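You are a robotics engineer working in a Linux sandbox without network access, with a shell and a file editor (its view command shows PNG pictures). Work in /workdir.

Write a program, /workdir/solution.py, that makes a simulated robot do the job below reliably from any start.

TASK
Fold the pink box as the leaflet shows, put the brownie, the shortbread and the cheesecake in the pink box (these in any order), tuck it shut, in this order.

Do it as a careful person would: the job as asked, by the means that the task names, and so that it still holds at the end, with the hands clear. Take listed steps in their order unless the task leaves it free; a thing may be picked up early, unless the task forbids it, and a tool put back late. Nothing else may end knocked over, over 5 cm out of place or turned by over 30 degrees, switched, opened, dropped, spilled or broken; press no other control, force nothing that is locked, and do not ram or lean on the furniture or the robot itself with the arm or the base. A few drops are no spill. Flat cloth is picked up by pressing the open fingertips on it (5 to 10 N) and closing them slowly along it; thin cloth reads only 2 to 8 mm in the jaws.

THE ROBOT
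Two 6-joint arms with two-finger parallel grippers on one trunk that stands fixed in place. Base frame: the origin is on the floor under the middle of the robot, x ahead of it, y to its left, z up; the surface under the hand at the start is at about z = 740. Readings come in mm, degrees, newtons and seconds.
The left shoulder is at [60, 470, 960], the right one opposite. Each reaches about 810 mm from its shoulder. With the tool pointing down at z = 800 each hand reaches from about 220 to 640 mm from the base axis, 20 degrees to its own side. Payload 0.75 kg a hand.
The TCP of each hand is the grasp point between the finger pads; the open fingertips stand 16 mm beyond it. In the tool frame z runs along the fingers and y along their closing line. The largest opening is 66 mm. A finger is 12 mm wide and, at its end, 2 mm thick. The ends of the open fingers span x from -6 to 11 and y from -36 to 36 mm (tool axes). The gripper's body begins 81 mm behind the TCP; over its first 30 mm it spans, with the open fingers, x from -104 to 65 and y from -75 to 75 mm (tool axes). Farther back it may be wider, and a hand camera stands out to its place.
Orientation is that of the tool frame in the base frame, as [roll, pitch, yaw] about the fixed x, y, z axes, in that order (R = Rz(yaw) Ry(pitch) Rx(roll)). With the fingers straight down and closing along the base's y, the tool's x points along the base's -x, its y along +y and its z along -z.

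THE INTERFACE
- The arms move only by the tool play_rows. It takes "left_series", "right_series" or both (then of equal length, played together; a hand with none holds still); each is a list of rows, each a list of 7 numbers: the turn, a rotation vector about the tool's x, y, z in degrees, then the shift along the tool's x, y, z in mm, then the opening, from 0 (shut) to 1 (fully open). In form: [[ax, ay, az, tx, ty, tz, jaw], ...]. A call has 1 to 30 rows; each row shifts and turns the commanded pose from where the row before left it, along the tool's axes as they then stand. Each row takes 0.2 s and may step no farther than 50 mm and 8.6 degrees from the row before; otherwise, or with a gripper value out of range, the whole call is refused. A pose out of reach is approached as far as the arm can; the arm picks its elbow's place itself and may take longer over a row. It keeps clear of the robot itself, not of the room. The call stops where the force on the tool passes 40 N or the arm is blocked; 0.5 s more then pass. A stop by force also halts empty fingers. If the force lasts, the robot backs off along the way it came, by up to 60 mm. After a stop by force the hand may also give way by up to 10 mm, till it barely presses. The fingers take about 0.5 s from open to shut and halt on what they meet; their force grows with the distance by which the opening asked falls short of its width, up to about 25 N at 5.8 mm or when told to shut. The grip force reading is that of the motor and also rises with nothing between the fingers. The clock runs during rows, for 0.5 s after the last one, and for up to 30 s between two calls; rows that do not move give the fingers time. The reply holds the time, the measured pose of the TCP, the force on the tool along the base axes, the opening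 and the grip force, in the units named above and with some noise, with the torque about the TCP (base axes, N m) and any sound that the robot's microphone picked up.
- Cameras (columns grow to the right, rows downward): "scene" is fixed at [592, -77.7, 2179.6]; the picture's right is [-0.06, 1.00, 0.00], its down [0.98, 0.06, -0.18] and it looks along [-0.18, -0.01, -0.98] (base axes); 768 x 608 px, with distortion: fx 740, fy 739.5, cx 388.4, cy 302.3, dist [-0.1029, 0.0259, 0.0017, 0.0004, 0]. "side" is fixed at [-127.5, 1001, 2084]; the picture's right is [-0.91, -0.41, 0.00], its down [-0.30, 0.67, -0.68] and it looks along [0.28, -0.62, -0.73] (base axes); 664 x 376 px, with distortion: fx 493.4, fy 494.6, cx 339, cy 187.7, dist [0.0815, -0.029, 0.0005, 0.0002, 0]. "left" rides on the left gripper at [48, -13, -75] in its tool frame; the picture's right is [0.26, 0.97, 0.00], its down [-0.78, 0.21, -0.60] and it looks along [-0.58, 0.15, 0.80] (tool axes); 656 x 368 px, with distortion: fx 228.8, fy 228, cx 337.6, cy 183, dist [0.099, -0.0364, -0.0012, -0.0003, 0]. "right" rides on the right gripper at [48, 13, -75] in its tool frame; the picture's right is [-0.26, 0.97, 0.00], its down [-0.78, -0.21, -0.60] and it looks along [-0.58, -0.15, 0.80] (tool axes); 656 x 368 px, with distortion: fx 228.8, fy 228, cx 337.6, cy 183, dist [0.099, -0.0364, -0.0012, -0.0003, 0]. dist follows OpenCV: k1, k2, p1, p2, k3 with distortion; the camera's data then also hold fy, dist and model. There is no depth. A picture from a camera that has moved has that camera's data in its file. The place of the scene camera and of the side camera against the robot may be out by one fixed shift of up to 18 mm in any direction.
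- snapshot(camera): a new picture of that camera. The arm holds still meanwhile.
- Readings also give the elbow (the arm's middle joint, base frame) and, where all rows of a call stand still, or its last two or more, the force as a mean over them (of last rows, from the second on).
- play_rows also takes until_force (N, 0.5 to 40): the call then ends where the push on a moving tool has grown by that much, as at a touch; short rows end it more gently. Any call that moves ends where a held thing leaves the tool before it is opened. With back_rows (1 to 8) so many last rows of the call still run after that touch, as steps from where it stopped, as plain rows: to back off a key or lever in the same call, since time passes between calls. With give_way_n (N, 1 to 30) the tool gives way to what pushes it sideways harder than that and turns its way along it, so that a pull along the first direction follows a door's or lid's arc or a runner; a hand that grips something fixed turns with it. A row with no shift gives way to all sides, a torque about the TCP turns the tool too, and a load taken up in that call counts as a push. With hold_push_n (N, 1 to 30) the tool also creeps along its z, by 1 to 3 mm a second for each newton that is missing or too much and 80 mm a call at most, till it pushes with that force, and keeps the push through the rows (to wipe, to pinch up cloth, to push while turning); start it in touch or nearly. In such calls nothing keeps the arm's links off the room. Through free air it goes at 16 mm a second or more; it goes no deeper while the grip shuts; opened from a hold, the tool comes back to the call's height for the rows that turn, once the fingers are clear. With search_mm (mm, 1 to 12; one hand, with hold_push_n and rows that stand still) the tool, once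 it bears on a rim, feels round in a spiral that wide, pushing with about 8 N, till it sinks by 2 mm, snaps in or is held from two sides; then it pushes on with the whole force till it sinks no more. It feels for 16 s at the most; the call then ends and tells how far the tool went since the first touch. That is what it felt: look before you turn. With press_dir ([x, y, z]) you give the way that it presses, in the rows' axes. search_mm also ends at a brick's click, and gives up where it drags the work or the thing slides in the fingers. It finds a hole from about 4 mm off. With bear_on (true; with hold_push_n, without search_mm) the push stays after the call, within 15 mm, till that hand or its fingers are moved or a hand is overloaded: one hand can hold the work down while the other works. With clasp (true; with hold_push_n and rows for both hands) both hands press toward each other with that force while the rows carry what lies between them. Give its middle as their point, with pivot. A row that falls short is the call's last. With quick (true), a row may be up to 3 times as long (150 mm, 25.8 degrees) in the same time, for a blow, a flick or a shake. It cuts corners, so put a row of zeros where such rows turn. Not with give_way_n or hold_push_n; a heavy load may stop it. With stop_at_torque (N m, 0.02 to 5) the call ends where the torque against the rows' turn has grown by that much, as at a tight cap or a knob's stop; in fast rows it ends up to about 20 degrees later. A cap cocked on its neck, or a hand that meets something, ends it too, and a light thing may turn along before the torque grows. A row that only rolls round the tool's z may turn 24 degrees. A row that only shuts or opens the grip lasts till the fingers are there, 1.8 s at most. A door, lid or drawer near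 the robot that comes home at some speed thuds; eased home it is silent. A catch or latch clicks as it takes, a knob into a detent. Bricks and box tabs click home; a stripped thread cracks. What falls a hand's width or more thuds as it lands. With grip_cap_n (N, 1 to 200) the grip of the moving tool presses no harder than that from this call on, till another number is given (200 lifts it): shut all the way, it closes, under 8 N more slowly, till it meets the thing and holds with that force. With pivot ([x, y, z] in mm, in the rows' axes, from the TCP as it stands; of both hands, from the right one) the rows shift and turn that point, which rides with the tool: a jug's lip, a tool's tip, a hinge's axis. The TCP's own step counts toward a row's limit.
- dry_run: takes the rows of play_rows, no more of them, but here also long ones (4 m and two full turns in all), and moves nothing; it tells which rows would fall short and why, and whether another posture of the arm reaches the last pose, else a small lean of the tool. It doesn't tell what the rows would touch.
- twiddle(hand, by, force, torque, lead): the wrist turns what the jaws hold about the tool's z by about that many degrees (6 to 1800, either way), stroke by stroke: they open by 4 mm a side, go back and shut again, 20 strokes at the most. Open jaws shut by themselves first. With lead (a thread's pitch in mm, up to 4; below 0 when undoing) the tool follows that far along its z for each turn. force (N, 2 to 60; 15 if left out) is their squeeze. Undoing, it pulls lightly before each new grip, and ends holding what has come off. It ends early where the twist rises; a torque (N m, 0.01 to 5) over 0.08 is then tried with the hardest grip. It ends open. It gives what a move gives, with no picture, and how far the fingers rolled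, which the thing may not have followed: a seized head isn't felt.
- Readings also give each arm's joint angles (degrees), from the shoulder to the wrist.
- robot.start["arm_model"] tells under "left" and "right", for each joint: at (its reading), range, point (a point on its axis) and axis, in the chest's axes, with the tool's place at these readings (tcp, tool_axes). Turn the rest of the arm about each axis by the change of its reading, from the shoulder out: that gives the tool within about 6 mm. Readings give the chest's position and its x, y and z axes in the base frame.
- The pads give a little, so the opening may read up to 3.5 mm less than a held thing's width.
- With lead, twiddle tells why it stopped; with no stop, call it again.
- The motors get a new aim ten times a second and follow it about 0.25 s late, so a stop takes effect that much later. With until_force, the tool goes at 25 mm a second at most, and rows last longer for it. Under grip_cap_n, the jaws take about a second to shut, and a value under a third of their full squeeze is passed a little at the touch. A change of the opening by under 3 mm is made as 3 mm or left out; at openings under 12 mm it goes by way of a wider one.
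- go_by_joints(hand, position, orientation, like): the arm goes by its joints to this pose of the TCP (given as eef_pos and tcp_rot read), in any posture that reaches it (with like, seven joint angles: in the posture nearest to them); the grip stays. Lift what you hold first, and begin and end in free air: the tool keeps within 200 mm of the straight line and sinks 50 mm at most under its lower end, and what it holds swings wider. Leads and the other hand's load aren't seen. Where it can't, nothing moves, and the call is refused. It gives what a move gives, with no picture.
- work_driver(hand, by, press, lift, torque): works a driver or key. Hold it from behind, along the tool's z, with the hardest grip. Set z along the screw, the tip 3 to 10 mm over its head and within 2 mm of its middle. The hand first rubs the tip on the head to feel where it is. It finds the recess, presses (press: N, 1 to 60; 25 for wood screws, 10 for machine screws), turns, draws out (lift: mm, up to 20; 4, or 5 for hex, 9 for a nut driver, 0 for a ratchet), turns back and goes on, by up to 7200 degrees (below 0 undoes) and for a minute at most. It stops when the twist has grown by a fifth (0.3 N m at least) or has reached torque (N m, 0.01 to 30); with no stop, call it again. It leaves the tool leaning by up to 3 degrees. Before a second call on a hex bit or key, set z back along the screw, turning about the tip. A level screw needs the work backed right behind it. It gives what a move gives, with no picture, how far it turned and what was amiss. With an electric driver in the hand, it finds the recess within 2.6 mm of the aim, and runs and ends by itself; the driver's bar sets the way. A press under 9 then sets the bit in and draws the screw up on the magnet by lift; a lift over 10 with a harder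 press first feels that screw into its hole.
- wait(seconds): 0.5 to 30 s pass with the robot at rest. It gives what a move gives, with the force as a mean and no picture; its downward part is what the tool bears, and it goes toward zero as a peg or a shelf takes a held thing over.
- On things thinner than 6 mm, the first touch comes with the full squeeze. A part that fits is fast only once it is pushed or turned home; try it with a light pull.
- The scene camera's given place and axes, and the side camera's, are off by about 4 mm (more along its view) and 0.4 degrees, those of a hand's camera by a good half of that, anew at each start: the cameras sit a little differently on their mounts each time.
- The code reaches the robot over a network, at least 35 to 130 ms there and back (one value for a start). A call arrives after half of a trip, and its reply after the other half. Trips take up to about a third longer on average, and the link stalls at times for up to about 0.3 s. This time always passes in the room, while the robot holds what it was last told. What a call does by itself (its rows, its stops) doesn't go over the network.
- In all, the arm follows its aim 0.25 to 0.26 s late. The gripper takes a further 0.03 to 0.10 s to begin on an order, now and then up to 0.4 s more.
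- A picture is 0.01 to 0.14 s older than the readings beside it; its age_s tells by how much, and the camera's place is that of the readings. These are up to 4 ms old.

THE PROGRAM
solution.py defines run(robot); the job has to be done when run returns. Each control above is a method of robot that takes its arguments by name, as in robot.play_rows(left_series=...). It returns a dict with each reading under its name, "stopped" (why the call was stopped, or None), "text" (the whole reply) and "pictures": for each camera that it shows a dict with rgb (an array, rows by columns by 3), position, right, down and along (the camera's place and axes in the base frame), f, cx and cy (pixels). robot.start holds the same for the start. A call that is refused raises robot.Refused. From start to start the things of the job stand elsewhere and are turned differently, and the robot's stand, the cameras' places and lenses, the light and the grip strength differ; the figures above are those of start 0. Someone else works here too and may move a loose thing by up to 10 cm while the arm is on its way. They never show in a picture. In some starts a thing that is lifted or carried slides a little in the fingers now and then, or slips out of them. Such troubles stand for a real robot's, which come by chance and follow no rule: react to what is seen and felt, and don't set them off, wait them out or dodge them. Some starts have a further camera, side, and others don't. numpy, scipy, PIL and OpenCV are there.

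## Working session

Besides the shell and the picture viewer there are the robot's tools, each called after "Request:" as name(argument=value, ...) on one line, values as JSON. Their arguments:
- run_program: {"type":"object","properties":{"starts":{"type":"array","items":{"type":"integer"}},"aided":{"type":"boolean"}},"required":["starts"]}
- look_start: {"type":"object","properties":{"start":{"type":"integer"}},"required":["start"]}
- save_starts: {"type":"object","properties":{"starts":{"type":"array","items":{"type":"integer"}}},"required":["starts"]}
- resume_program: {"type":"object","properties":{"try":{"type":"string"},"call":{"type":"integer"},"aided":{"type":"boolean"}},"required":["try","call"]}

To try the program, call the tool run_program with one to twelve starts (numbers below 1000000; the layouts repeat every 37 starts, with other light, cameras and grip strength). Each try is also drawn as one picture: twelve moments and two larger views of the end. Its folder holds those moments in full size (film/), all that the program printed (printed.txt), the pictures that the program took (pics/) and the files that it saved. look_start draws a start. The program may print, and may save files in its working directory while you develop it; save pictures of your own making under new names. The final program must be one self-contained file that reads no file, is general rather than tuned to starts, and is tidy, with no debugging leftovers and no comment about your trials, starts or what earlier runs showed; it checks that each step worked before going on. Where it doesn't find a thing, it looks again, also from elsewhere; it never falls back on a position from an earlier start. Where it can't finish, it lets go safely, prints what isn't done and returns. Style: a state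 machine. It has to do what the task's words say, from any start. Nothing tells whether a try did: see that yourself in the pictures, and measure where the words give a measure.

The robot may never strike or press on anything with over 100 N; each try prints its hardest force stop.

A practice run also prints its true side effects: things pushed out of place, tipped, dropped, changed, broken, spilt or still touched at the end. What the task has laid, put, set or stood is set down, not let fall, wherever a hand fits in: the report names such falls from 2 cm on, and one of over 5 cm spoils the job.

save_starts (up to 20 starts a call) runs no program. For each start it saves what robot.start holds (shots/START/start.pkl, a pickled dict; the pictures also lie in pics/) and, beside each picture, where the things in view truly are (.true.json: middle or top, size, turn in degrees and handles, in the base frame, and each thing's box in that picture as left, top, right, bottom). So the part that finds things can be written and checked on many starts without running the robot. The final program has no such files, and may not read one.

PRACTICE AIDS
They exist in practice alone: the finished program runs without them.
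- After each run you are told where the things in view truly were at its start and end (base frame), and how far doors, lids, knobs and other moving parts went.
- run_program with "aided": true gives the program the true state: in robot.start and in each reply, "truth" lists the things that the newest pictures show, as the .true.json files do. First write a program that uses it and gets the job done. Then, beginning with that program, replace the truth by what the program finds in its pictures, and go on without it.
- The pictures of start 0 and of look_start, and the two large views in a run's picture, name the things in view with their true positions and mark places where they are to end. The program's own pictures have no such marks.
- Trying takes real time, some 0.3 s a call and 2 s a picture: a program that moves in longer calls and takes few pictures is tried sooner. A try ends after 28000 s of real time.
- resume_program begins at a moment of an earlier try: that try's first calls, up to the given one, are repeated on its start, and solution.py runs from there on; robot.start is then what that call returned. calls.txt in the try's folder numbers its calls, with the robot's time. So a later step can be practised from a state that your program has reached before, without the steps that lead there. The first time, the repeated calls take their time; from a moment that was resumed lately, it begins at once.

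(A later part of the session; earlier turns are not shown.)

```bash
cd /workdir; cat src/f_motion.py; cat dev/hooks.py; cat dev/ob.py
```

```text
# ------------------------------------------------------------------------------------------------ doing a stroke
# A stroke is a function that moves the hands through `do`, in the frame of the thing worked on. It is first
# given a Rehearsal, which only checks reach and clearance, and then a Performance.
class Rehearsal:
    """Finds how much room a stroke leaves, in mm or the like, with its thing at `place`."""

    def __init__(self, rig, room, place, cake=None):
        self.left, self.right = rig.arms
        self.room, self.angles, self.place, self.other = room, room.angles, place, rig.other
        self.things = np.vstack([room.cake_points(but=cake), room.standing_card()]) if cake else room.cake_points()
        self.margin, self.arms, self.last, self.latched = np.inf, [], {}, False

    def move(self, arm, way, **_):
        if arm not in self.arms:
            self.arms.append(arm)
        for point in map(as_point, way):
            gap = self.last[arm].gap if point.gap is None else point.gap
            self.last[arm] = Point(point.pose, gap)
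            pose = self.place @ point.pose
            self.margin = min(self.margin, 3 * arm.room(pose))
            if self.margin > -20:
                points = hand_points(pose, gap)
                low = points[points[:, 2] < TABLE + 4, 0]
                self.margin = min(self.margin, self.room.off_fixtures(points), off_hand(self.things, pose, gap) + 6,
                                  low.min(initial=np.inf) - self.room.table_from + 15,
                                  3 * (points[:len(BODY_POINTS), 2].min() - TABLE) + 10)
            if self.other(arm) in self.last:
                other = self.last[self.other(arm)]
                self.margin = min(self.margin, off_hand(hand_points(other.pose, other.gap), point.pose, gap))

    def together(self, ways, **_):
        for arm, way in ways.items():
            self.move(arm, way)

    def reach(self, arm, point):
        self.move(arm, [point])

    def convey(self, arm, start, end):
        self.move(arm, [raised(start, 30), raised(end, 30)])

    def slide(self, arm, to):
        self.place = to
        self.move(arm, [self.last[arm]])

    def wait(self, seconds):
        pass

    def settle(self, arm):
        pass

    def width(self, arm, expected):
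        return expected

    def sees(self, arm, name):
        return True


class Performance:
    """Carries a stroke out on the thing at `place`."""

    def __init__(self, rig, room, place):
        self.rig, self.room, self.angles, self.place = rig, room, room.angles, place
        self.left, self.right = rig.arms
        self.wait, self.settle = rig.wait, rig.settle

    @property
    def latched(self):
        return self.rig.clicks >= 2

    def placed(self, point):
        pose, gap, force = as_point(point)
        return Point(self.place @ pose, gap, self.place[:3, :3] @ force)

    def move(self, arm, way, **options):
        self.together({arm: way}, **options)

    def together(self, ways, **options):
        self.rig.move({arm: [self.placed(point) for point in way] for arm, way in ways.items()}, **options)

    def reach(self, arm, point):
        """Goes through free air to the point, and takes up what the soft joints miss it by."""
        travel(self.rig, self.room, arm, self.placed(point))
        self.rig.settle(arm)

    def convey(self, arm, start, end):
        """Takes a held cake from above `start` to above `end`, no higher than what it passes asks for."""
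        start, end = self.place @ start, self.place @ end
        cakes = [pose[:2, 3] for pose in self.room.cakes.values() if not np.allclose(pose, self.place)]
        walls, way = self.room.standing_card()[:, :2], []
        for pose in [start] + arm.swing(start, end, 3):
            over_cake = np.interp(norm(np.reshape(cakes, (-1, 2)) - pose[:2, 3], axis=1).min(initial=999),
                                  (95, 125), (33, 12))
            over_wall = np.interp(norm(walls - pose[:2, 3], axis=1).min(initial=999), (60, 100), (70, 0))
            way.append(raised(pose, min(start[2, 3], end[2, 3]) + max(over_cake, over_wall) - pose[2, 3]))
        self.rig.move({arm: way + [raised(end, 28)]}, step=20, turn=5, rest=1)
        self.rig.settle(arm, within=2)

    def slide(self, arm, to):
        """Slides the box, which the hand has hold of, over the table."""
        grip, hold, press = inv(self.place) @ arm.goal, inv(arm.pose) @ self.place, arm.aim.point.force
        aim = to
        for _ in range(3):
            pull = .4 * norm(press) * unit(((to - self.place) @ grip)[:3, 3])
            self.rig.move({arm: [Point(aim @ grip, None, press + pull)]}, step=14, turn=2.5, rest=1)
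            self.room.box = self.place = on_table(*place_of(arm.pose @ hold))
            miss = place_of(inv(self.place) @ to)
            if norm(miss[:2]) < 5 and abs(miss[2]) < 1.5:
                break
            aim = to @ inv(self.place) @ aim
        self.rig.move({arm: [Point(self.place @ grip, None, press)]}, step=8)

    def width(self, arm, expected):
        return arm.width

    def sees(self, arm, name):
        """Whether the hand's camera shows the cake still in its place."""
        found = find_cake(self.rig.view(arm), name, self.place[:2, 3], (16, 16), self.place[2, 3])
        return found is not None and norm((found - self.place)[:2, 3]) < 6


def obstacles(rig, room, arm):
    other = rig.other(arm)
    return np.vstack([room.standing_card(), room.cake_points(), hand_points(other.goal, other.width)])


def clearance(room, things, pose, gap):
    points = hand_points(pose, gap)
    return min(off_hand(things, pose, gap), room.off_fixtures(points), points[:, 2].min() - TABLE)


def travel(rig, room, arm, point, rest=1):
    """Takes the empty hand to a point by the lowest way that keeps it clear of everything."""
    things, (start, start_gap, _), (end, gap, _) = obstacles(rig, room, arm), arm.aim.point, point

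    def away(pose, height, back):
        """Straight ways out of a pose: back along the fingers, then up."""
        way = [pose @ frame(-back * Z)]
        way.append(raised(way[0], max(0, TABLE + height - way[0][2, 3])))
        while arm.room(way[1]) < 1 and norm(way[1][:3, 3] - arm.shoulder) > 350:
            way[1] = frame(10 * unit(arm.shoulder - way[1][:3, 3])) @ way[1]
        return way

    def worst(corners, gaps):
        """Least clearance along a way; near its ends only what they have themselves is asked for."""
        least = np.inf
        for A, B, opening in zip(corners, corners[1:], gaps):
            for t in sweep(0, 1, 20 / (norm((B - A)[:3, 3]) + 20))[1:]:
                pose = between(A, B, t)
                near = min(own + .4 * norm((pose - T)[:3, 3]) for T, own in ends)
                least = min(least, 3 * arm.room(pose), clearance(room, things, pose, opening) + max(0, 25 - near))
        return least

    ends = [(start, clearance(room, things, start, start_gap)), (end, clearance(room, things, end, gap))]
    ways = []
    for height, back in product((0, 60, 110, 170, 250, 330), (0, 45)):
        out, into = away(start, height, back), away(end, height, back)[::-1]
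        if arm.ik(out[1]) is not None and arm.ik(into[0]) is not None:
            way = out + arm.swing(out[1], into[0]) + [into[1], end]
            gaps = [start_gap] * 2 + [gap] * (len(way) - 2)
            ways.append((worst([start] + way, gaps), way, gaps))
            if ways[-1][0] > min(22, 3 * arm.room(start) - 1, 3 * arm.room(end) - 1):
                break
    if not ways or max(way[0] for way in ways) < -3:
        raise Trouble('the %s hand has no free way' % arm.name)
    _, way, gaps = max(ways, key=lambda way: way[0])
    points = [Point(pose, opening) for pose, opening, before in zip(way, gaps, [start] + way)
              if not np.allclose(pose, before)]
    slow = [Point(between(points[-2].pose if len(points) > 1 else start, end, t), gap) for t in (.5, .8)]
    rig.move({arm: points[:-1] + slow + [point]}, rest=rest)


# ==== development hooks
import pickle, os, time, sys, gzip, traceback
_print = print; LINES = []
def print(*a, file=None, **k):
    import io; b = io.StringIO(); _print(*a, file=b, **k); LINES.append(b.getvalue())
    if MOCK or LINES[-1].startswith(('END', 'Not done', 'HALT')): _print(LINES[-1], end='')
    else: open('dbg.txt', 'a').write(LINES[-1])
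MOCK = False; LASTV = []
np.set_printoptions(precision=1, suppress=True, linewidth=220)
TN = {'far side': 'left side', 'near side': 'right side', 'front': 'front wall', 'rim': 'wall top', 'inner': 'inner wall', 'back': 'back wall', 'lid': 'lid', 'flap': 'lid flap', 'far wing': 'left lid wing', 'near wing': 'right lid wing', 'far front ear': 'left front ear', 'far back ear': 'left back ear', 'near front ear': 'right front ear', 'near back ear': 'right back ear'}
SH = dict(zip(TN, 'FS NS FW RIM IW BW LID FL fw nw ffe fbe nfe nbe'.split()))
class Spy:
    def __init__(s, robot):
        s._r = robot; s.start = robot.start; s.Refused = robot.Refused; s.n = 0; s.truth = {}; s.fresh = {}; s.t = 0; s.log = []; s.dyn = []; s.rig = None; s.note(robot.start)
    def note(s, r):
        s.t = r.get('time_s', s.t)
        if r.get('truth'): s.fresh = {t['name']: t for t in r['truth']}; s.truth.update(s.fresh)
    def __getattr__(s, name):
        f = getattr(s._r, name)
        def call(**kw):
            r = f(**kw); s.n += 1; s.note(r)
            extra = [l for l in r['text'].split('\n') if l and not l.startswith(('time_s', 'left_', 'right_', 'chest', 'left joints allow', 'right joints allow', 'taken', 'stops so far')) and 'left the tool' not in l]
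            if extra: print('   !!', s.n, [e[:140] for e in extra])
            if name == 'snapshot': s.pic = r['pictures'][kw['camera']]
            elif s.rig: s.dyn.append(dict(n=s.n, t=s.t, truth=dict(s.fresh), arms={a.name: dict(goal=a.goal, force=a.aim.point.force, gap=a.aim.point.gap, motors=a.aim.motors, lead=a.aim.lead, bias=a.bias, offset=a.offset, pos=r[a.name+'_eef_pos'], rot=r[a.name+'_tcp_rot'], F=r[a.name+'_force'], w=r[a.name+'_grip_width'], gf=r[a.name+'_gripper_force']) for a in s.rig.arms}))
            return r
        return call
def true_state(T, angles, F=None):
    """T: all that was ever told; F: what the newest pictures show"""
    F = F if F and 'pink box' in F else T
    A = dict(angles); A.update({n: T['pink box '+t]['now'] for n, t in TN.items() if 'pink box '+t in T})
    b = F['pink box']; x0 = np.array([*b['centre'][:2], b['yaw']-90.])
    if 'pink box back wall' not in F and 'pink box lid' in F and A['back'] > 3:
        p = apply(inv(on_table(*x0)), F['pink box lid']['pivot']); A['back'] = heading([-p[0]-96.6, p[2]-1.5])
    U = unfolded(A); M, P = [np.zeros(3)], [b['centre']]
    for n, t in TN.items():
        if 'pink box '+t in F and 'ear' not in n and 'wing' not in n and (PANELS[n].parent == 'base' or 'pink box '+TN[PANELS[n].parent] in F):
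            M.append(apply(U[n], PANELS[n].pivot)); P.append(F['pink box '+t]['pivot'])
    M, P = np.array(M), np.array(P, float)
    x = least_squares(lambda x: np.r_[(apply(on_table(*x), M)-P)[:, :2].ravel(), x[2]-x0[2]], x0).x
    return on_table(*x), A
def show(A): return ' '.join('%s=%.0f' % (SH[n], a) for n, a in A.items() if abs(a) > .9)
def packed(pic): return {**pic, 'rgb': cv2.imencode('.png', pic['rgb'])[1]}
_view = Rig.view
def view(self, arm=None):
    v = _view(self, arm); v.record = dict(n=self.robot.n, pic=packed(self.robot.pic), pose=v.pose, arm=arm and arm.name, q=arm and arm.q); LASTV[:] = [v]; return v
Rig.view = view
_perform = Job.perform
def perform(self, stroke, place, cake=None):
    f = getattr(stroke, 'func', stroke); k = getattr(stroke, 'keywords', {}); spy = self.rig.robot
    print('  >', spy.n, '%.0fs' % spy.t, f.__name__, *[getattr(getattr(v, 'func', v), '__name__', None) or getattr(v, 'name', None) or (place_of(v).round() if n == 'to' else v) for n, v in k.items() if n != 'grasp'], 'margin %.0f' % self.rehearse(stroke, place, cake).margin)
    _perform(self, stroke, place, cake)
Job.perform = perform
_calibrate = calibrate
def calibrate(arms, sightings, box):
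    B = _calibrate(arms, sightings, box); job = JOB[0]; spy = job.rig.robot
    print('  cal', [sum(s[0].arm is a for s in sightings) for a in arms], *[a.offset for a in arms])
    spy.log.append(dict(kind='cal', views=[s[0].record for s in sightings], box0=box, box=B, truth=dict(spy.truth)))
    if spy.truth: job.delta = (B-true_state(spy.truth, job.room.angles, spy.fresh)[0])[:3, 3]; print('  delta', job.delta)
    return B
_look_at_cake = Eyes.look_at_cake
def look_at_cake(self, name, close=True):
    _look_at_cake(self, name, close); spy = self.rig.robot
    if name in spy.truth:
        t = spy.truth[name]; e = place_of(self.room.cakes[name])-[*(t['centre'][:2]+JOB[0].delta[:2]), t['yaw']]; e[2] = wrap(e[2], 90 if name == 'brownie' else 180)
        print('    cake', name, t['centre'], t['tilt'], 'err', e)
Eyes.look_at_cake = look_at_cake
_find_cake = find_cake
def find_cake(view, name, centre, reach, *a, **k):
    c = _find_cake(view, name, centre, reach, *a, **k); spy = JOB[0].rig.robot
    if max(reach) > 10: spy.log.append(dict(kind='cake' if max(reach) > 50 else 'sees', views=[view.record], name=name, centre=centre, found=c, truth=dict(spy.truth), delta=JOB[0].delta))
    return c
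_sees = Performance.sees
def sees(self, arm, name):
    if MOCK: return True
    ok = _sees(self, arm, name); spy = self.rig.robot; t = spy.truth.get(name)
    print('    sees', spy.n, name, ok, '%.2f' % LASTV[0].score, 'true', t and np.array(t['centre'])+JOB[0].delta*(1, 1, 0)-self.place[:3, 3]-CAKES[name][2]/2*Z)
    return ok
_convey = Performance.convey
def convey(self, arm, start, end):
    w = arm.width; _convey(self, arm, start, end); print('    width', w, arm.width)
Performance.convey = convey
Performance.sees = sees
JOB = []
def save(job, name):
    eyes = {k: v for k, v in job.eyes.__dict__.items() if k not in ('rig', 'room', 'table')}
    pickle.dump(dict(n=job.rig.robot.n, arms=[{**a.__dict__, 'aim': (a.aim.motors, tuple(a.aim.point), a.aim.lead)} for a in job.rig.arms], room=job.room.__dict__, eyes=eyes, table=job.eyes.table and {**job.eyes.table.record, 'pose': job.eyes.table.pose}, clicks=job.rig.clicks, locked=job.locked, sides=job.sides, state=job.state, visits=job.visits, strokes=job.strokes, delta=job.delta, truth=job.rig.robot.truth), open(name, 'wb'))
def unpacked(record, arms=()):
    v = View({**record['pic'], 'rgb': cv2.imdecode(record['pic']['rgb'], 1)}, next((a for a in arms if a.name == record['arm']), None)); v.pose = record['pose']; v.q = record['q']; v.record = record; return v
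def restore(job, path):
    d = pickle.load(open(path, 'rb')); spy = job.rig.robot; spy.n = d['n']; spy.truth = {**d['truth'], **spy.truth}
    for a, s in zip(job.rig.arms, d['arms']): a.__dict__.update(s); a.aim = Aim(s['aim'][0], Point(*s['aim'][1]), s['aim'][2])
    job.rig.clicks = d.get('clicks', 0); job.locked = d.get('locked', False); job.sides = d.get('sides', job.sides); job.room.__dict__.update(d['room']); job.eyes.__dict__.update(d['eyes']); job.eyes.table = unpacked(d['table']); job.state, job.visits, job.strokes, job.delta = {'raise the far side': 'raise the first side wall', 'raise the near side': 'raise the second side wall'}.get(d['state'], d['state']), d['visits'], d['strokes'], d['delta']
class Halt(BaseException): pass
def run(robot):
    spy = Spy(robot)
    if RESUME: spy.start = {**spy.start, 'pictures': pickle.load(open('/workdir/shots/0/start.pkl', 'rb'))['pictures']}
    job = Job(spy); spy.rig = job.rig; JOB[:] = [job]; job.delta = np.zeros(3); t0 = time.time()
    if RESUME: restore(job, '/workdir/runs/'+RESUME)
    def hooked(name, f):
        def state():
            if name == UNTIL or job.visits[name] > VISITS: save(job, 'ck_end.pkl'); print('HALT call', spy.n); raise Halt
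            job.visits[name] -= 1
            if job.eyes.table: save(job, 'ck_%d.pkl' % spy.n)
            job.visits[name] += 1
            return f()
        return state
    job.states = {n: hooked(n, f) for n, f in job.states.items()}
    try: globals().get('experiment', Job.run)(job)
    except Halt: pass
    except Exception: traceback.print_exc(file=sys.stdout)
    finally:
        pickle.dump(spy.log, open('log.pkl', 'wb')); pickle.dump(spy.dyn, open('dyn.pkl', 'wb')); print('END', job.state, 'troubles', sum(l.startswith('Trouble') for l in LINES), 'visits', *job.visits.values(), 'calls', spy.n, 'sim %.0f real %.0f cpu %.0f' % (spy.t, time.time()-t0, time.process_time()))
def observe(self, views, name):
    spy = self.rig.robot; job = JOB[0]; room = self.room; rec = dict(kind='look', views=[v.record for v in views], name=name, box0=room.box, angles0=dict(room.angles), expected=dict(room.expected), delta=job.delta, state=job.state); ok = True
    if spy.truth:
        F = dict(spy.fresh); rec['scene'] = self.rig.view().record; T = dict(spy.truth); F.update(spy.fresh)
        B, A = true_state(T, room.shapes()[0], F); B = frame(job.delta*(1, 1, 0))@B; rec.update(box=B, angles=A, truth=T, fresh=list(F))
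    spy.log.append(rec); q = ''
    if SEE:
        ok = _observe(self, views, name); rec.update(box1=room.box, angles1=dict(room.angles)); f, d = map(sum, self.fit.support(self.fit.x)); q = 'q%.2f/%d%s' % (f/max(d, 1), d, '' if ok else ' NOFIT')
    sums = lambda A: {**A, 'inner': A['inner']+A['rim'], 'rim': 0}
    S = A if spy.truth else room.angles; changed = {n: a for n, a in S.items() if abs(a-getattr(job, 'last', {}).get(n, 0)) > 2.5 or n == name}; job.last = dict(S)
    if spy.truth and SEE:
        e = place_of(inv(B)@room.box); bad = show({n: sums(room.angles)[n]-a for n, a in sums(A).items() if abs(sums(room.angles)[n]-a) > 4})
        q = 'ERR %s %s %s' % (e, bad, q) if bad or norm(e[:2]) > 4.5 or abs(e[2]) > 1.2 or not ok else ''
    print('    look', spy.n, name, place_of(B if spy.truth else room.box).round(), ' '.join('%s=%.0f' % (SH[n], a) for n, a in changed.items()), q)
    if spy.truth and SEE < 2: room.box = B; room.angles = {n: a*(abs(a) > 1.5) for n, a in A.items()}; room.expected = {}; return True
    return ok
_observe = getattr(Eyes, 'observe', None); Eyes.observe = observe
import sys,time; sys.path.insert(0,'/workdir/dev'); from lg import *
import types
AR={n:types.SimpleNamespace(name=n) for n in ('left','right')}
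def vw(rec):
    v=unpacked(rec); v.arm=AR.get(rec['arm']); return v
def eyes_for(run):
    e=Eyes(None,Room())
    for r in logs(run,'cal'): e.mask_fingers([vw(x) for x in r['views']])
    return e
def overlay(fit,x=None,scale=1.5):
    x=fit.x if x is None else x; ims=[]
    for v,cam,ed in zip(fit.views,fit.cameras(x),fit.edges(x,2)):
        im=cv2.resize(img(v.record),None,fx=scale,fy=scale); f=cv2.resize(v.free,None,fx=scale,fy=scale); im[f<.5]=im[f<.5]//2+np.uint8([40,0,0])
        if len(ed.point):
          for p,s,o in zip((v.pixels(ed.point,cam)+.5)*scale-.5,ed.strength,ed.offset): cv2.circle(im,tuple(np.int32(np.round(p*16))),14,(0,255,0) if s>.4 and abs(o)<1.5 else (255,0,0) if s<=.4 else (0,0,255),-1,cv2.LINE_AA,4)
        ims.append(im)
    return ims
def one(e,r,prev=None):
    z=lambda A:{n:a*(abs(a)>1.5) for n,a in A.items()}
    e.room.box=r['box0']; e.room.expected=dict(r.get('expected',r.get('touched')))
    if prev is not None: e.room.angles=z(prev['angles'] if 'expected' not in r else r['angles0'])
    t=time.process_time(); ok=G['_observe'](e,[vw(x) for x in r['views']],r['name']); return time.process_time()-t,ok
def report(i,e,r,t,all=True):
    sums=lambda A:{**A,'inner':A['inner']+A['rim'],'rim':0}
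    f,d=map(sum,e.fit.support(e.fit.x)); A=sums(r.get('angles',r.get('angles1'))); B=sums(e.fit.seen_angles()); err=place_of(inv(r.get('box',r.get('box1')))@on_table(*e.fit.x[:3]))
    if all or not t[1] or norm(err[:2])>4.5 or any(abs(B[n]-a)>4 for n,a in A.items()) or f<.75*d or e.astray:
        print(i,r['name'],'%.0fs'%t[0],'q %.2f/%d'%(f/max(d,1),d),'' if t[1] else 'NOFIT',err,' '.join('%s=%.0f%+.0f'%(SH[n],a,B[n]-a) for n,a in A.items() if abs(B[n]-a)>3 or n==r['name']),e.astray or '')
if __name__=='__main__':
    run=sys.argv[1]; R=list(logs(run,'look')); e=eyes_for(run); ims=[]
    pick=eval('np.r_[%s]'%sys.argv[2]) if len(sys.argv)>2 else range(len(R))
    if len(pick)<5:
        for r in R[:pick[0]:3]: e.mask_fingers([vw(x) for x in r['views']])
    for i in pick:
        if i<len(R):
            t=one(e,R[i],R[max(0,i-1)] if len(pick)<5 or i==pick[0] else None); report(i,e,R[i],t,len(pick)<5)
            if len(pick)<5: ims+=overlay(e.fit,scale=1.15)
    if ims: sheet(ims,2,'/tmp/s.png')
```

```bash
cd /workdir; cat src/a_geometry.py src/b_arm.py
```

```text
"""Folds the pink box as the leaflet shows, puts the three cakes in it and tucks it shut.

The job is a state machine (class Job). Each state looks at the work, does one stroke on it and looks again;
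it is left only when the pictures show that its step is done. Units: mm, degrees, newtons, seconds.
"""
import re
from collections import Counter, namedtuple
from functools import partial
from itertools import product

import cv2
import numpy as np
from scipy.optimize import least_squares
from scipy.spatial.transform import Rotation

TABLE = 740.


class Trouble(Exception):
    """A stroke could not be finished."""


# ------------------------------------------------------------------------------------------------ geometry
inv, norm = np.linalg.inv, np.linalg.norm
X, Y, Z = np.eye(3)


def cos(angle):
    return np.cos(np.radians(angle))


def sin(angle):
    return np.sin(np.radians(angle))


def polar(length, angle):
    return length * np.array([cos(angle), sin(angle)])


def heading(vector):
    return np.degrees(np.arctan2(vector[1], vector[0]))


def wrap(angle, period=360.):
    return (angle + period / 2) % period - period / 2


def unit(vector):
    return vector / (norm(vector, axis=-1, keepdims=True) + 1e-12)


def sweep(start, end, step):
    """Values from start to end, both included, at most `step` apart."""
    return np.linspace(start, end, int(np.ceil(abs(end - start) / step)) + 1)


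def rotm(degrees):
    return cv2.Rodrigues(np.radians(degrees, dtype=float))[0]


def rotvec(R):
    return np.degrees(Rotation.from_matrix(R).as_rotvec())


def Ry(angle):
    c, s = cos(angle), sin(angle)
    return np.array([[c, 0, s], [0, 1, 0], [-s, 0, c]])


def Rz(angle):
    c, s = cos(angle), sin(angle)
    return np.array([[c, -s, 0], [s, c, 0], [0, 0, 1]])


def frame(p=(0, 0, 0), R=np.eye(3)):
    T = np.eye(4)
    T[:3, :3], T[:3, 3] = R, p
    return T


def on_table(x, y, turn):
    return frame((x, y, TABLE), Rz(turn))


def place_of(T):
    return np.array([T[0, 3], T[1, 3], heading(T[:, 0])])


def apply(T, points):
    return np.asarray(points, float) @ T[:3, :3].T + T[:3, 3]


def twist(x):
    return frame(x[:3], rotm(x[3:]))


def untwist(T):
    return np.r_[T[:3, 3], rotvec(T[:3, :3])]


def raised(T, height):
    return frame(height * Z) @ T


def between(A, B, t):
    return frame(A[:3, 3] + t * (B[:3, 3] - A[:3, 3]), A[:3, :3] @ rotm(t * rotvec(A[:3, :3].T @ B[:3, :3])))


def shell(bounds, step):
    """Points on the faces of a block."""
    grid = np.stack(np.meshgrid(*[sweep(low, high, step) for low, high in bounds], indexing='ij'), -1)
    outside = np.ones(grid.shape[:3], bool)
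    outside[1:-1, 1:-1, 1:-1] = False
    return grid[outside]


def off_block(points, bounds):
    """Distance of each point from a block; negative inside it."""
    low, high = np.array(bounds, float).T
    beyond = np.maximum(low - points, points - high)
    return norm(np.maximum(beyond, 0), axis=-1) + np.minimum(beyond.max(-1), 0)


# ------------------------------------------------------------------------------------------------ the robot
# Hand poses have the tool's axes and lie midway between the fingertips.
TIP = 16.                                       # fingertips beyond the TCP
WIDE = 66.                                      # largest opening
CHISEL = (-2., 10.3)                            # a fingertip's edge, along the tool's x
BODY = (((-30, 35), (-80, 80), (-118, -90)), ((35, 65), (-30, 30), (-115, -84)),
        ((-104, -30), (-25, 25), (-150, -100)), ((-35, 35), (-35, 35), (-250, -116)))
FINGER = np.array([(0, -2, 10.3, 0, 2), (45, -20, 21, 4, 24), (65, -28, 26, 2, 28), (88, -20, 20, 0, 25)])
BODY_POINTS = np.vstack([shell(block, 45) for block in BODY])
FINGER_POINTS = np.array([(x, y, -back) for back, *sizes in np.vstack([FINGER, FINGER[:2].mean(0)])
                          for x in sizes[:2] for y in sizes[2:]])

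UPPER, FORE, WRIST = np.array([59.5, 0, 300.]), 300., 199.7 + TIP
Q_MIN = np.array([-175., -104, 2, -175, -105, -175])
Q_MAX = np.array([175., 70, 178, 175, 126, 175])
FRICTION = np.array([.22, .6, .48, .2, .2, .2])           # dead band of each joint, degrees
STIFFNESS = np.array([90., 280, 240, 55, 100, 20])        # N m / rad

Point = namedtuple('Point', 'pose gap force', defaults=(None, (0, 0, 0)))
Aim = namedtuple('Aim', 'motors point lead')


def as_point(point):
    return point if isinstance(point, Point) else Point(point)


def hand(p, looks, lean=0., roll=0., finger=0.):
    """Pose with a fingertip's lowest corner at p. The camera faces the heading `looks`; the fingers point `lean`
    degrees toward that heading and `roll` degrees to its left. That fingertip lies `finger` left of the middle."""
    R = Rz(looks) @ rotm([roll, 0, 0]) @ Ry(-lean) @ np.diag([-1., 1, -1])
    return frame(p, R) @ frame((-np.interp(lean, (-4, 4), CHISEL), -finger, 0))


def hand_points(pose, gap):
    finger = FINGER_POINTS + gap / 2 * Y
    return apply(pose, np.vstack([BODY_POINTS, finger, finger * (1, -1, 1)]))


def off_hand(points, pose, gap):
    """Least distance of the points from the hand."""
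    if not len(points):
        return np.inf
    p = apply(inv(pose), points)
    back, aside = -p[:, 2], abs(p[:, 1]) - gap / 2
    x0, x1, y0, y1 = (np.interp(back, FINGER[:, 0], column) for column in FINGER.T[1:])
    beyond = np.stack([np.maximum(x0 - p[:, 0], p[:, 0] - x1), np.maximum(y0 - aside, aside - y1),
                       np.maximum(-back, back - 90)], 1)
    fingers = norm(np.maximum(beyond, 0), axis=1) + np.minimum(beyond.max(1), 0)
    return min(fingers.min(), *(off_block(p, block).min() for block in BODY))


class Arm:
    """One arm: its kinematics, its readings and what it was last told."""

    def __init__(self, name, start):
        self.name = name
        self.side = 1. if name == 'right' else -1.
        self.shoulder = np.array([60., -470 * self.side, 960.])
        self.offset = np.zeros(6)                   # true joint angles less the motors' readings
        self.bias = np.zeros(6)                     # how far the joints come to rest short of their aims
        self.read(start)
        self.given_mount = self.mount = inv(self.reading) @ camera_pose(start['pictures'][name])
        self.aim = Aim(self.reading, Point(self.pose, self.width), np.zeros(6))

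    def read(self, reply):
        R = Rotation.from_euler('xyz', reply[self.name + '_tcp_rot'], degrees=True).as_matrix()
        self.reading = frame(reply[self.name + '_eef_pos'], R) @ frame(TIP * Z)
        q = self.ik(self.reading)
        self.q = np.delete(np.array(reply[self.name + '_joint angles'], float), 2) if q is None else q
        self.width = reply[self.name + '_grip_width']

    @property
    def pose(self):
        return self.fk(self.q + self.offset)

    @property
    def goal(self):
        return self.aim.point.pose

    def fk(self, q):
        turn = Rz(self.side * q[0])
        fore = turn @ Ry(q[1] + q[2])
        R = fore @ Rz(self.side * q[3]) @ Ry(q[4]) @ Rz(self.side * q[5])
        return frame(self.shoulder + turn @ Ry(q[1]) @ UPPER + FORE * fore[:, 2] + WRIST * R[:, 2], R)

    def ik(self, T):
        wrist = T[:3, 3] - WRIST * T[:3, 2] - self.shoulder
        upper = norm(UPPER)
        c = (wrist @ wrist - upper ** 2 - FORE ** 2) / (2 * upper * FORE)
        if abs(c) > 1:
            return None
        bend, crank = np.arccos(c), np.arctan2(UPPER[0], UPPER[2])
        lift = np.arctan2(norm(wrist[:2]), wrist[2]) - np.arctan2(FORE * np.sin(bend), upper + FORE * np.cos(bend))
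        q1, q2, q3 = heading(wrist), np.degrees(lift - crank), np.degrees(bend + crank)
        W = (Rz(q1) @ Ry(q2 + q3)).T @ T[:3, :3]
        q5 = np.degrees(np.arccos(np.clip(W[2, 2], -1, 1)))
        return np.array([self.side * q1, q2, q3, self.side * heading(W[:2, 2]), q5,
                         self.side * heading([-W[2, 0], W[2, 1]])])

    def room(self, T):
        """Degrees to the nearest joint limit or singular posture; negative where T is out of reach."""
        q = self.ik(T)
        if q is None:
            return -30.
        q = q - self.offset
        return min((q - Q_MIN).min(), (Q_MAX - q).min(), (q[2] - 20) / 2, q[4] - 8, 130 - abs(q[3]))

    def swing(self, A, B, step=6):
        """Poses from A to B with the joints turning evenly."""
        q0, q1 = self.ik(A), self.ik(B)
        if q0 is None or q1 is None:
            raise Trouble('the %s arm cannot reach that far' % self.name)
        return [self.fk(q0 + t * (q1 - q0)) for t in sweep(0, 1, step / (abs(q1 - q0).max() + 1))[1:]]

    def jacobian(self, q):
        """Motion of the hand (m, rad) per radian of each joint."""
        T = self.fk(q)
        nudged = [self.fk(q + .01 * joint) for joint in np.eye(6)]
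        return np.stack([np.r_[np.degrees(N[:3, 3] - T[:3, 3]) / 1000, rotvec(N[:3, :3] @ T[:3, :3].T)] / .01
                         for N in nudged], 1)

    def wind_up(self, q, force, lead):
        """Degrees by which the soft joints' aims must run ahead for the fingertips to press with this force."""
        if not np.any(force):
            return np.zeros(6)
        J = self.jacobian(q)
        firm = np.clip((-force[2] - 8) / 10, 0, 1)
        from_lead = np.linalg.solve(J.T, STIFFNESS * np.radians(lead))[2]
        return np.degrees(J[:3].T @ (force - firm * from_lead * Z) / STIFFNESS)

    def aims(self, way, step, turn):
        """The motors' aims along a way, in short steps. Each joint's aim leads by its dead band as it moves."""
        last, lead, q_last, aims = self.aim.point, self.aim.lead, self.ik(self.goal), []
        for point in map(as_point, way):
            gap, force = last.gap if point.gap is None else point.gap, np.array(point.force, float)
            change = point.pose - last.pose
            far = max(norm(change[:3, 3]), norm(change[:3, 3] - TIP * change[:3, 2]), norm(force - last.force))
            rows = max(far / step, norm(rotvec(last.pose[:3, :3].T @ point.pose[:3, :3])) / turn, .5)
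            for t in sweep(0, 1, 1.0001 / rows)[1:]:
                at = Point(between(last.pose, point.pose, t), last.gap + t * (gap - last.gap),
                           last.force + t * (force - last.force))
                q = self.ik(at.pose)
                if q is None or (q - self.offset > Q_MAX - 1).any() or (q - self.offset < Q_MIN + 1).any():
                    raise Trouble('the %s arm cannot reach that far' % self.name)
                if q_last is not None:
                    lead = np.clip(lead + 4 * (q - q_last), -FRICTION, FRICTION)
                motors = q - self.offset + self.bias + lead + self.wind_up(q, at.force, lead)
                aims.append(Aim(self.fk(motors), at, lead))
                q_last = q
            last = Point(point.pose, gap, force)
        return aims

    def correction(self):
        """An aim that takes up what the joints still miss their goal by."""
        wanted = self.ik(self.goal) - self.offset
        miss, lead = wanted - self.q, self.aim.lead
        lagging = (miss * lead > 0) & (abs(lead) > .8 * FRICTION)
        self.bias = self.bias + np.where(lagging, .6, .25) * np.clip(miss, -1, 1)
        lead = np.where(abs(miss) > .07, .85 * np.sign(miss) * FRICTION, .7 * lead)
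        return Aim(self.fk(wanted + self.bias + lead), self.aim.point, lead)

    def halt(self):
        """After a stop the robot aims at the pose that it reads."""
        self.aim = Aim(self.reading, Point(self.pose, self.aim.point.gap), np.zeros(6))

    def resume(self):
        """At rest in free air, the readings tell what the robot aims at."""
        self.aim = Aim(self.fk(self.q + self.bias + self.aim.lead), Point(self.pose, self.aim.point.gap), self.aim.lead)


class Rig:
    """Moves the arms through true hand poses (base frame) and takes pictures."""

    def __init__(self, robot):
        self.robot = robot
        self.left, self.right = self.arms = Arm('left', robot.start), Arm('right', robot.start)
        self.clicks = 0

    def other(self, arm):
        return self.left if arm is self.right else self.right

    def take(self, reply):
        for arm in self.arms:
            arm.read(reply)
        heard = re.search(r'heard:(.*)', reply['text'])
        self.clicks += heard.group(1).count('click') if heard else 0
        return reply

    def wait(self, seconds):
        self.take(self.robot.wait(seconds=seconds))

    def view(self, arm=None):
        """A picture from this arm's hand, or from the scene camera."""
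        name = arm.name if arm else 'scene'
        return View(self.robot.snapshot(camera=name)['pictures'][name], arm)

    @staticmethod
    def row(A, B):
        step = inv(A @ frame(-TIP * Z)) @ B @ frame(-TIP * Z)
        return np.r_[rotvec(step[:3, :3]), step[:3, 3]]

    def play(self, plans, **options):
        """Sends each arm's aims as rows. A call that ends only because a grip changed is taken up again."""
        count = max(map(len, plans.values()))
        todo = [{arm: plan[min(i, len(plan) - 1)] for arm, plan in plans.items()} for i in range(count)]
        while todo:
            series, done = {arm.name + '_series': [] for arm in plans}, [0]
            while len(done) <= 30 and done[-1] < len(todo):
                aims = todo[done[-1]]
                steps = np.array([self.row(arm.aim.motors, aim.motors) for arm, aim in aims.items()])
                parts = max(1, np.ceil(np.max(norm(steps.reshape(-1, 2, 3), axis=2) / (8.4, 48))))
                for arm, aim in aims.items():
                    motors = between(arm.aim.motors, aim.motors, 1 / parts)
                    opening = np.clip(aim.point.gap / WIDE, 0, 1)
                    series[arm.name + '_series'].append(np.r_[self.row(arm.aim.motors, motors), opening].tolist())
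                    arm.aim = aim._replace(motors=motors)
                done.append(done[-1] + int(parts == 1))
            stopped = self.take(self.robot.play_rows(**series, **options))['stopped']
            if stopped and 'left the tool' in stopped:
                row = re.search(r'row (\d+)', stopped)
                for arm in plans:
                    arm.aim = arm.aim._replace(motors=arm.reading)
                todo = todo[min(done[int(row.group(1)) if row else -1], len(todo) - 1):]
            elif stopped:
                for arm in plans:
                    arm.halt()
                raise Trouble(stopped.split(';')[0])
            else:
                todo = todo[done[-1]:]

    def move(self, ways, step=40., turn=7., rest=0, grip=None):
        """Each arm follows its way, by at most `step` and `turn` a row, and then stands for `rest` rows."""
        plans = {arm: arm.aims(list(way) + list(way[-1:]) * rest, step, turn) for arm, way in ways.items()}
        self.play(plans, **({} if grip is None else {'grip_cap_n': grip}))

    def settle(self, arm, within=1.):
        for _ in range(4):
            if norm((arm.goal - arm.pose)[:3, 3]) > within:
                self.play({arm: [arm.correction()] * 2})
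```

```bash
cd /workdir; cat src/d_sight.py; cat dev/lg.py; cat dev/mock2.py; cat dev/sh.py; ls runs | tail -20; du -sh runs; df -h /workdir | tail -1
```

```text
# ------------------------------------------------------------------------------------------------ sight
# Colour of each cake's top against the table's: log of red, then of green and blue over red.
CAKE_TINTS = {'cheesecake': (.05, -.8, .16), 'shortbread': (.42, .23, .36), 'brownie': (-.35, .02, .4)}
TINT_SPREAD = np.array([.25, .09, .22])
SIGHT = np.array([-sin(17), 0, cos(17)])        # the middle of what the open fingers leave free, in tool axes


def camera_pose(picture):
    axes = np.stack([picture['right'], picture['down'], picture['along']], 1)
    return frame(picture['position'], Rotation.from_matrix(axes).as_matrix())


def viewing(arm, eye, target, looks):
    """Hand pose that has the camera at `eye` and the target in its free field."""
    R = hand((0, 0, 0), looks)[:3, :3]
    axis = np.cross(R @ SIGHT, unit(target - eye))
    R = rotm(unit(axis) * np.degrees(np.arcsin(min(1, norm(axis))))) @ R
    return frame(eye - R @ arm.mount[:3, 3], R)


class View:
    """One picture with the pose of its camera. Its colours are split into shares of pink card, wood and grey."""

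    def __init__(self, picture, arm=None):
        self.arm, self.q = arm, arm and arm.q
        self.pose = arm.pose @ arm.mount if arm else camera_pose(picture)
        self.focal = np.array([picture['f'], picture.get('fy', picture['f'])])
        self.centre = np.array([picture['cx'], picture['cy']])
        self.distortion = picture.get('dist', np.zeros(5))
        self.rgb = cv2.GaussianBlur(picture['rgb'].astype(np.float32), (0, 0), .7)
        r, g, b = np.moveaxis(self.rgb + 2, -1, 0)
        self.table_colour = self.typical((b < .66 * g) & (r > 1.3 * g) & (r > 45), (130, 80, 32))
        pink = self.typical((b > .85 * g) & (r > 1.2 * g) & (r > 90), (190, 130, 135))
        self.shares = self.rgb @ inv(np.array([pink, self.table_colour, (128, 128, 128)])).astype(np.float32)
        self.pink, self.wood, self.grey = np.moveaxis(self.shares, -1, 0).copy()
        self.free = np.ones_like(self.pink)                  # 0 where the fingers hide the room

    def typical(self, mask, usual):
        return np.median(self.rgb[mask][::3], 0) if mask.sum() > 1500 else np.array(usual, np.float32)

    def pixels(self, points, pose=None):
        p = apply(inv(self.pose if pose is None else pose), points)
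        x, y = np.moveaxis(np.clip(p[..., :2] / np.maximum(p[..., 2:], 1e-3), -1.9, 1.9), -1, 0)
        k1, k2, p1, p2, k3 = self.distortion
        r2 = np.minimum(x * x + y * y, 3.2)
        gain = 1 + r2 * (k1 + r2 * (k2 + r2 * k3))
        return self.centre + self.focal * np.stack([x * gain + 2 * p1 * x * y + p2 * (r2 + 2 * x * x),
                                                    y * gain + 2 * p2 * x * y + p1 * (r2 + 2 * y * y)], -1)

    @staticmethod
    def sample(image, pixels):
        return cv2.remap(image, pixels.astype(np.float32), None, cv2.INTER_LINEAR)

    def plan(self, image, xs, ys, z):
        """The image laid out on a level plane, its rows at xs and its columns at ys."""
        return self.sample(image, self.pixels(np.stack(np.broadcast_arrays(xs[:, None], ys, z), -1)))

    def cast(self, points, z):
        """Where the camera sees these points against a level plane."""
        eye = self.pose[:3, 3]
        return (eye + (points - eye) * (z - eye[2]) / (points[:, 2:] - eye[2]))[:, :2]

    def tint(self):
        """Colours against those of the wood nearby, so that glare and shade count for little."""
        weight = np.float32((self.wood > .45) & (self.wood > 3 * abs(self.pink)) & (self.wood > self.grey))[..., None]
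        size = int(60 * self.focal[0] / (self.pose[2, 3] - TABLE))
        sums = np.dstack([self.rgb * weight, weight])
        sums = cv2.blur(cv2.blur(sums, (size, size)), (size, size)) + .02 * np.float32([*self.table_colour, 1])
        t = np.log((self.rgb + 4) / (sums[..., :3] / sums[..., 3:] + 4))
        return t - t[..., :1] * np.float32([0, 1, 1])

    def is_pink(self):
        return (self.pink > .3) & (self.pink > 1.5 * self.wood) & (self.pink > self.grey)

    def is_wood(self):
        return (self.wood > .25) & (self.wood > 2 * abs(self.pink)) & (self.wood > 1.5 * self.grey)


def window(centre, reach, size, mm):
    """Where to sample a plan, so that a stencil of this half size can slide as far as `reach` from `centre`."""
    return [middle + mm * np.arange(-size - half // mm, size + half // mm + 1) for middle, half in zip(centre, reach)]


def best_match(plan, xs, ys, stencils):
    """Slides each stencil over the plan. Gives the best score, its place and its key."""
    found = []
    for key, stencil in stencils.items():
        _, score, _, (column, row) = cv2.minMaxLoc(cv2.matchTemplate(plan, stencil, cv2.TM_CCORR))
        found.append((score, xs[row + len(stencil) // 2], ys[column + len(stencil) // 2], key))
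    return max(found)


def edge_field(plan, faint):
    """Two channels that tell how plainly, and which way, an edge runs through each point of a plan."""
    dx, dy = np.gradient(np.atleast_3d(plan), axis=(0, 1))
    xx, yy, xy = (cv2.GaussianBlur((a * b).sum(-1), (0, 0), .8) for a, b in ((dx, dx), (dy, dy), (dx, dy)))
    return np.dstack([xx - yy, 2 * xy]) / (xx + yy + faint ** 2)[..., None]


def painted(outlines, size, mm):
    """A square stencil that is 1 inside these outlines."""
    stencil = np.zeros((2 * size + 1, 2 * size + 1), np.uint8)
    for outline in outlines:
        cv2.fillPoly(stencil, [np.int32(np.round(16 * (outline[:, ::-1] / mm + size)))], 1, shift=4)
    return stencil.astype(np.float32)


def find_box(view, angles, centre, reach, turns, mm=4.):
    """Rough pose of the box by its outline, or None."""
    faces = [apply(pose, PANELS[name].face) for name, pose in unfolded(angles).items()]
    stencils = {}
    for turn in turns:
        pose = on_table(*centre, turn)
        stencil = painted([view.cast(apply(pose, face), TABLE) - centre for face in faces], int(420 / mm), mm)
        stencils[turn] = stencil / stencil.sum()
    xs, ys = window(centre, reach, int(420 / mm), mm)
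    score, *place = best_match(view.plan(np.float32(view.is_pink()) - view.is_wood(), xs, ys, TABLE), xs, ys, stencils)
    return on_table(*place) if score > .55 else None


def find_cake(view, name, centre, reach, foot=TABLE, mm=1.):
    """Pose of a cake by the colour and the edges of its top, or None."""
    length, width, height = CAKES[name]
    size, stencils = int(52 / mm), {}
    xs, ys = window(centre, reach, size, mm)
    tint, own = view.plan(view.tint(), xs, ys, foot + height) / TINT_SPREAD, CAKE_TINTS[name] / TINT_SPREAD
    share = np.clip(tint @ own / (own @ own), 0, 1.3)
    likeness = np.minimum(share, 1) * np.exp(-(norm(tint - share[..., None] * own, axis=-1) / 2) ** 4)
    edges = edge_field(view.plan(np.log(view.rgb + 12), xs, ys, foot + height), .015 * mm)
    grid = mm * np.stack(np.mgrid[-size:size + 1, -size:size + 1], -1)
    for turn in np.arange(0, 90 if length == width else 180, 2. * mm):
        beyond = abs(grid @ Rz(turn)[:2, :2]) - (length / 2, width / 2)
        outside = beyond.max(-1)
        top, ring, rim = outside < -2, abs(outside - 6) < 4, np.exp(-(outside / mm) ** 2)
        across = rim / rim.sum() * np.sign(beyond[..., 0] - beyond[..., 1])
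        stencils[turn] = np.float32(np.dstack([top / top.sum() - .25 * ring / ring.sum(),
                                               across * cos(2 * turn), across * sin(2 * turn)]))
    score, x, y, turn = best_match(np.float32(np.dstack([likeness, edges])), xs, ys, stencils)
    view.score = score
    return frame((x, y, foot), Rz(turn)) if score > 1 else None


def find_leaflet(view, mm=3.):
    """The foot of the leaflet, which is the near edge of a large white patch: its pose and half its length."""
    xs, ys = np.arange(420, 790, mm), np.arange(-700, 350, mm)
    tint = view.tint()
    white = view.plan(np.float32((tint[..., 0] > -.1) & (tint[..., 1] > .3) & (tint[..., 2] > .95)), xs, ys, TABLE)
    white = cv2.morphologyEx(np.uint8(white > .5), cv2.MORPH_CLOSE, np.ones((5, 5), np.uint8))
    white = cv2.morphologyEx(white, cv2.MORPH_OPEN, np.ones((3, 3), np.uint8))
    patches = [patch for patch in cv2.findContours(white, cv2.RETR_EXTERNAL, cv2.CHAIN_APPROX_NONE)[0]
               if np.ptp(patch[:, 0, 0]) * mm > 150]
    if not patches:
        return None
    hull = cv2.convexHull(min(patches, key=lambda patch: patch[:, 0, 1].min()))
    corners = cv2.approxPolyDP(hull, 2, True)[:, 0, ::-1] * mm + (xs[0], ys[0])
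    a, b = max(zip(corners, np.roll(corners, -1, 0)), key=lambda edge: edge[1][1] - edge[0][1])
    pose = on_table(*(a + b) / 2, heading(b - a) - 90)
    return pose, norm(b - a) / 2 + 5
import sys,pickle,numpy as np,glob
G={'__name__':'sol'}; exec(open('/workdir/solution.py').read(),G); globals().update({k:v for k,v in G.items() if k not in('print','__name__')})
def logs(pat,kind):
    for f in sorted(glob.glob(f'/workdir/runs/{pat}/log.pkl')):
        for r in pickle.load(open(f,'rb')):
            if r['kind']==kind: r['run']=f.split('/')[-2]; yield r
def img(rec): return cv2.imdecode(rec['pic']['rgb'],1)[...,::-1].copy()
def sheet(ims,cols,out,scale=1):
    ims=[cv2.resize(i,None,fx=scale,fy=scale,interpolation=cv2.INTER_AREA if scale<1 else cv2.INTER_LINEAR) for i in ims]; h,w=max(i.shape[0] for i in ims),max(i.shape[1] for i in ims)
    S=np.zeros((h*-(-len(ims)//cols),w*cols,3),np.uint8)
    for k,i in enumerate(ims): S[k//cols*h:k//cols*h+i.shape[0],k%cols*w:k%cols*w+i.shape[1]]=i
    cv2.imwrite(out,S)
"""Kinematic stand-in: arms follow exactly, strokes leave what was expected."""
import sys,pickle,runpy,json,os,time
import numpy as np
from scipy.spatial.transform import Rotation as Ro
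def go(S):
    st=pickle.load(open(f'/workdir/shots/{S}/start.pkl','rb')); st.pop('truth',None)
    things={t['name']:t for t in json.load(open(f'/workdir/shots/{S}/pics/000_scene.true.json'))['things']}
    G={'__name__':'sol'}; exec(compile(open('/workdir/solution.py').read(),'solution.py','exec'),G)
    class M:
        Refused=RuntimeError; mock=1
        def __init__(s):
            s.T={}; s.w={}; s.t=0
            for h in ('left','right'):
                T=np.eye(4); T[:3,3]=st[h+'_eef_pos']; T[:3,:3]=Ro.from_euler('xyz',st[h+'_tcp_rot'],degrees=True).as_matrix(); s.T[h]=T; s.w[h]=66
            s.start=dict(st); s.start.update(s.rd())
        def rd(s):
            r=dict(stopped=None,text='heard: click' if 0 else '',time_s=s.t,pictures=st['pictures'])
            for h in s.T: r.update({h+'_eef_pos':s.T[h][:3,3].tolist(),h+'_tcp_rot':Ro.from_matrix(s.T[h][:3,:3]).as_euler('xyz',degrees=True).tolist(),h+'_grip_width':(max(s.w[h],8) if not 22<s.w[h]<34 else s.w[h]+8),h+'_force':[0,0,0],h+'_ft_torque':[0,0,0],h+'_joint angles':[0]*7,h+'_gripper_force':0})
            return r
        def play_rows(s,**k):
            n=0
            for h in s.T:
                for r in k.get(h+'_series',[]):
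                    assert np.linalg.norm(r[:3])<=8.6 and np.linalg.norm(r[3:6])<=50
                    D=np.eye(4); D[:3,:3]=Ro.from_rotvec(np.radians(r[:3])).as_matrix(); D[:3,3]=r[3:6]; s.T[h]=s.T[h]@D; s.w[h]=66*r[6]
                n=max(n,len(k.get(h+'_series',[])))
            assert 0<n<=30; s.t+=.6+.2*n
            return s.rd()
        def snapshot(s,camera): return s.rd()
        def wait(s,seconds): s.t+=seconds; return s.rd()
    E=G['Eyes']; ot=G['on_table']
    def obs(self,views,name): self.room.angles.update(self.room.expected); self.room.expected={}; return True
    E.observe=obs
    E.find_cake=lambda self,name,was=None: ot(*things[name]['centre'][:2],things[name]['yaw'])
    G['find_cake']=lambda view,name,*a,**k: G['JOB'][0].room.cakes[name]
    G['sight_blank']=lambda view,box:(view,np.linalg.inv(view.pose)@box,np.eye(6)*.01)
    G['_find_cake']=lambda view,name,*a,**k: None
    _lock=G['lock_front']
    def lock_front(do):
        _lock(do)
        if hasattr(do,'rig'): G['press_rim'](do,45); do.rig.clicks=2
    G['lock_front']=lock_front
    G['MOCK']=True; G['save']=lambda *a:None; G['RESUME']=None; G['packed']=lambda p:None
    os.makedirs('/tmp/mock',exist_ok=True); os.chdir('/tmp/mock'); G['run'](M())
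for S in sys.argv[1:]: print('#### start',S); go(S)
"""compact dbg"""
import sys,re,glob
for f in sorted(glob.glob(f'/workdir/runs/{sys.argv[1]}{"" if "start" in sys.argv[1] else "*"}/dbg.txt')):
    out=[]; on=len(sys.argv)<3
    for l in open(f):
        l=' '.join(l.split())
        if not on:
            on=sys.argv[2] in l; continue
        if len(sys.argv)>3 and sys.argv[3] in l: break
        l=re.sub(r'Trouble \([a-z ]*\)','T',l).replace('[ ','[').replace('. ',' ').replace('.]',']').replace('-0 ','0 ')
        if l.startswith('Done'): out.append('\n'); continue
        m=re.match(r'look (\d+) [a-z ]+(\[.*)',l)
        if m: l=m.group(2)
        m=re.match(r'> (\d+) \d+s (\w+) (.*)margin (.*)',l)
        if m: l='>%s %s m%s'%(m.group(1),m.group(2) if m.group(2)!='steadied' else m.group(3).split()[0],m.group(4))
        out.append(l+'; ')
    print('##',f.split('/')[-2],''.join(out))
076_start23
077_start1
077_start2
077_start23
077_start5
078_start1
078_start2
078_start5
079_start5
080_start5
081_start1
081_start2
081_start23
081_start5
082_start1
082_start10
082_start16
082_start17
082_start24
082_start3
3.1G	runs
/dev/vda        252G  5.0G   77G   7% /
```

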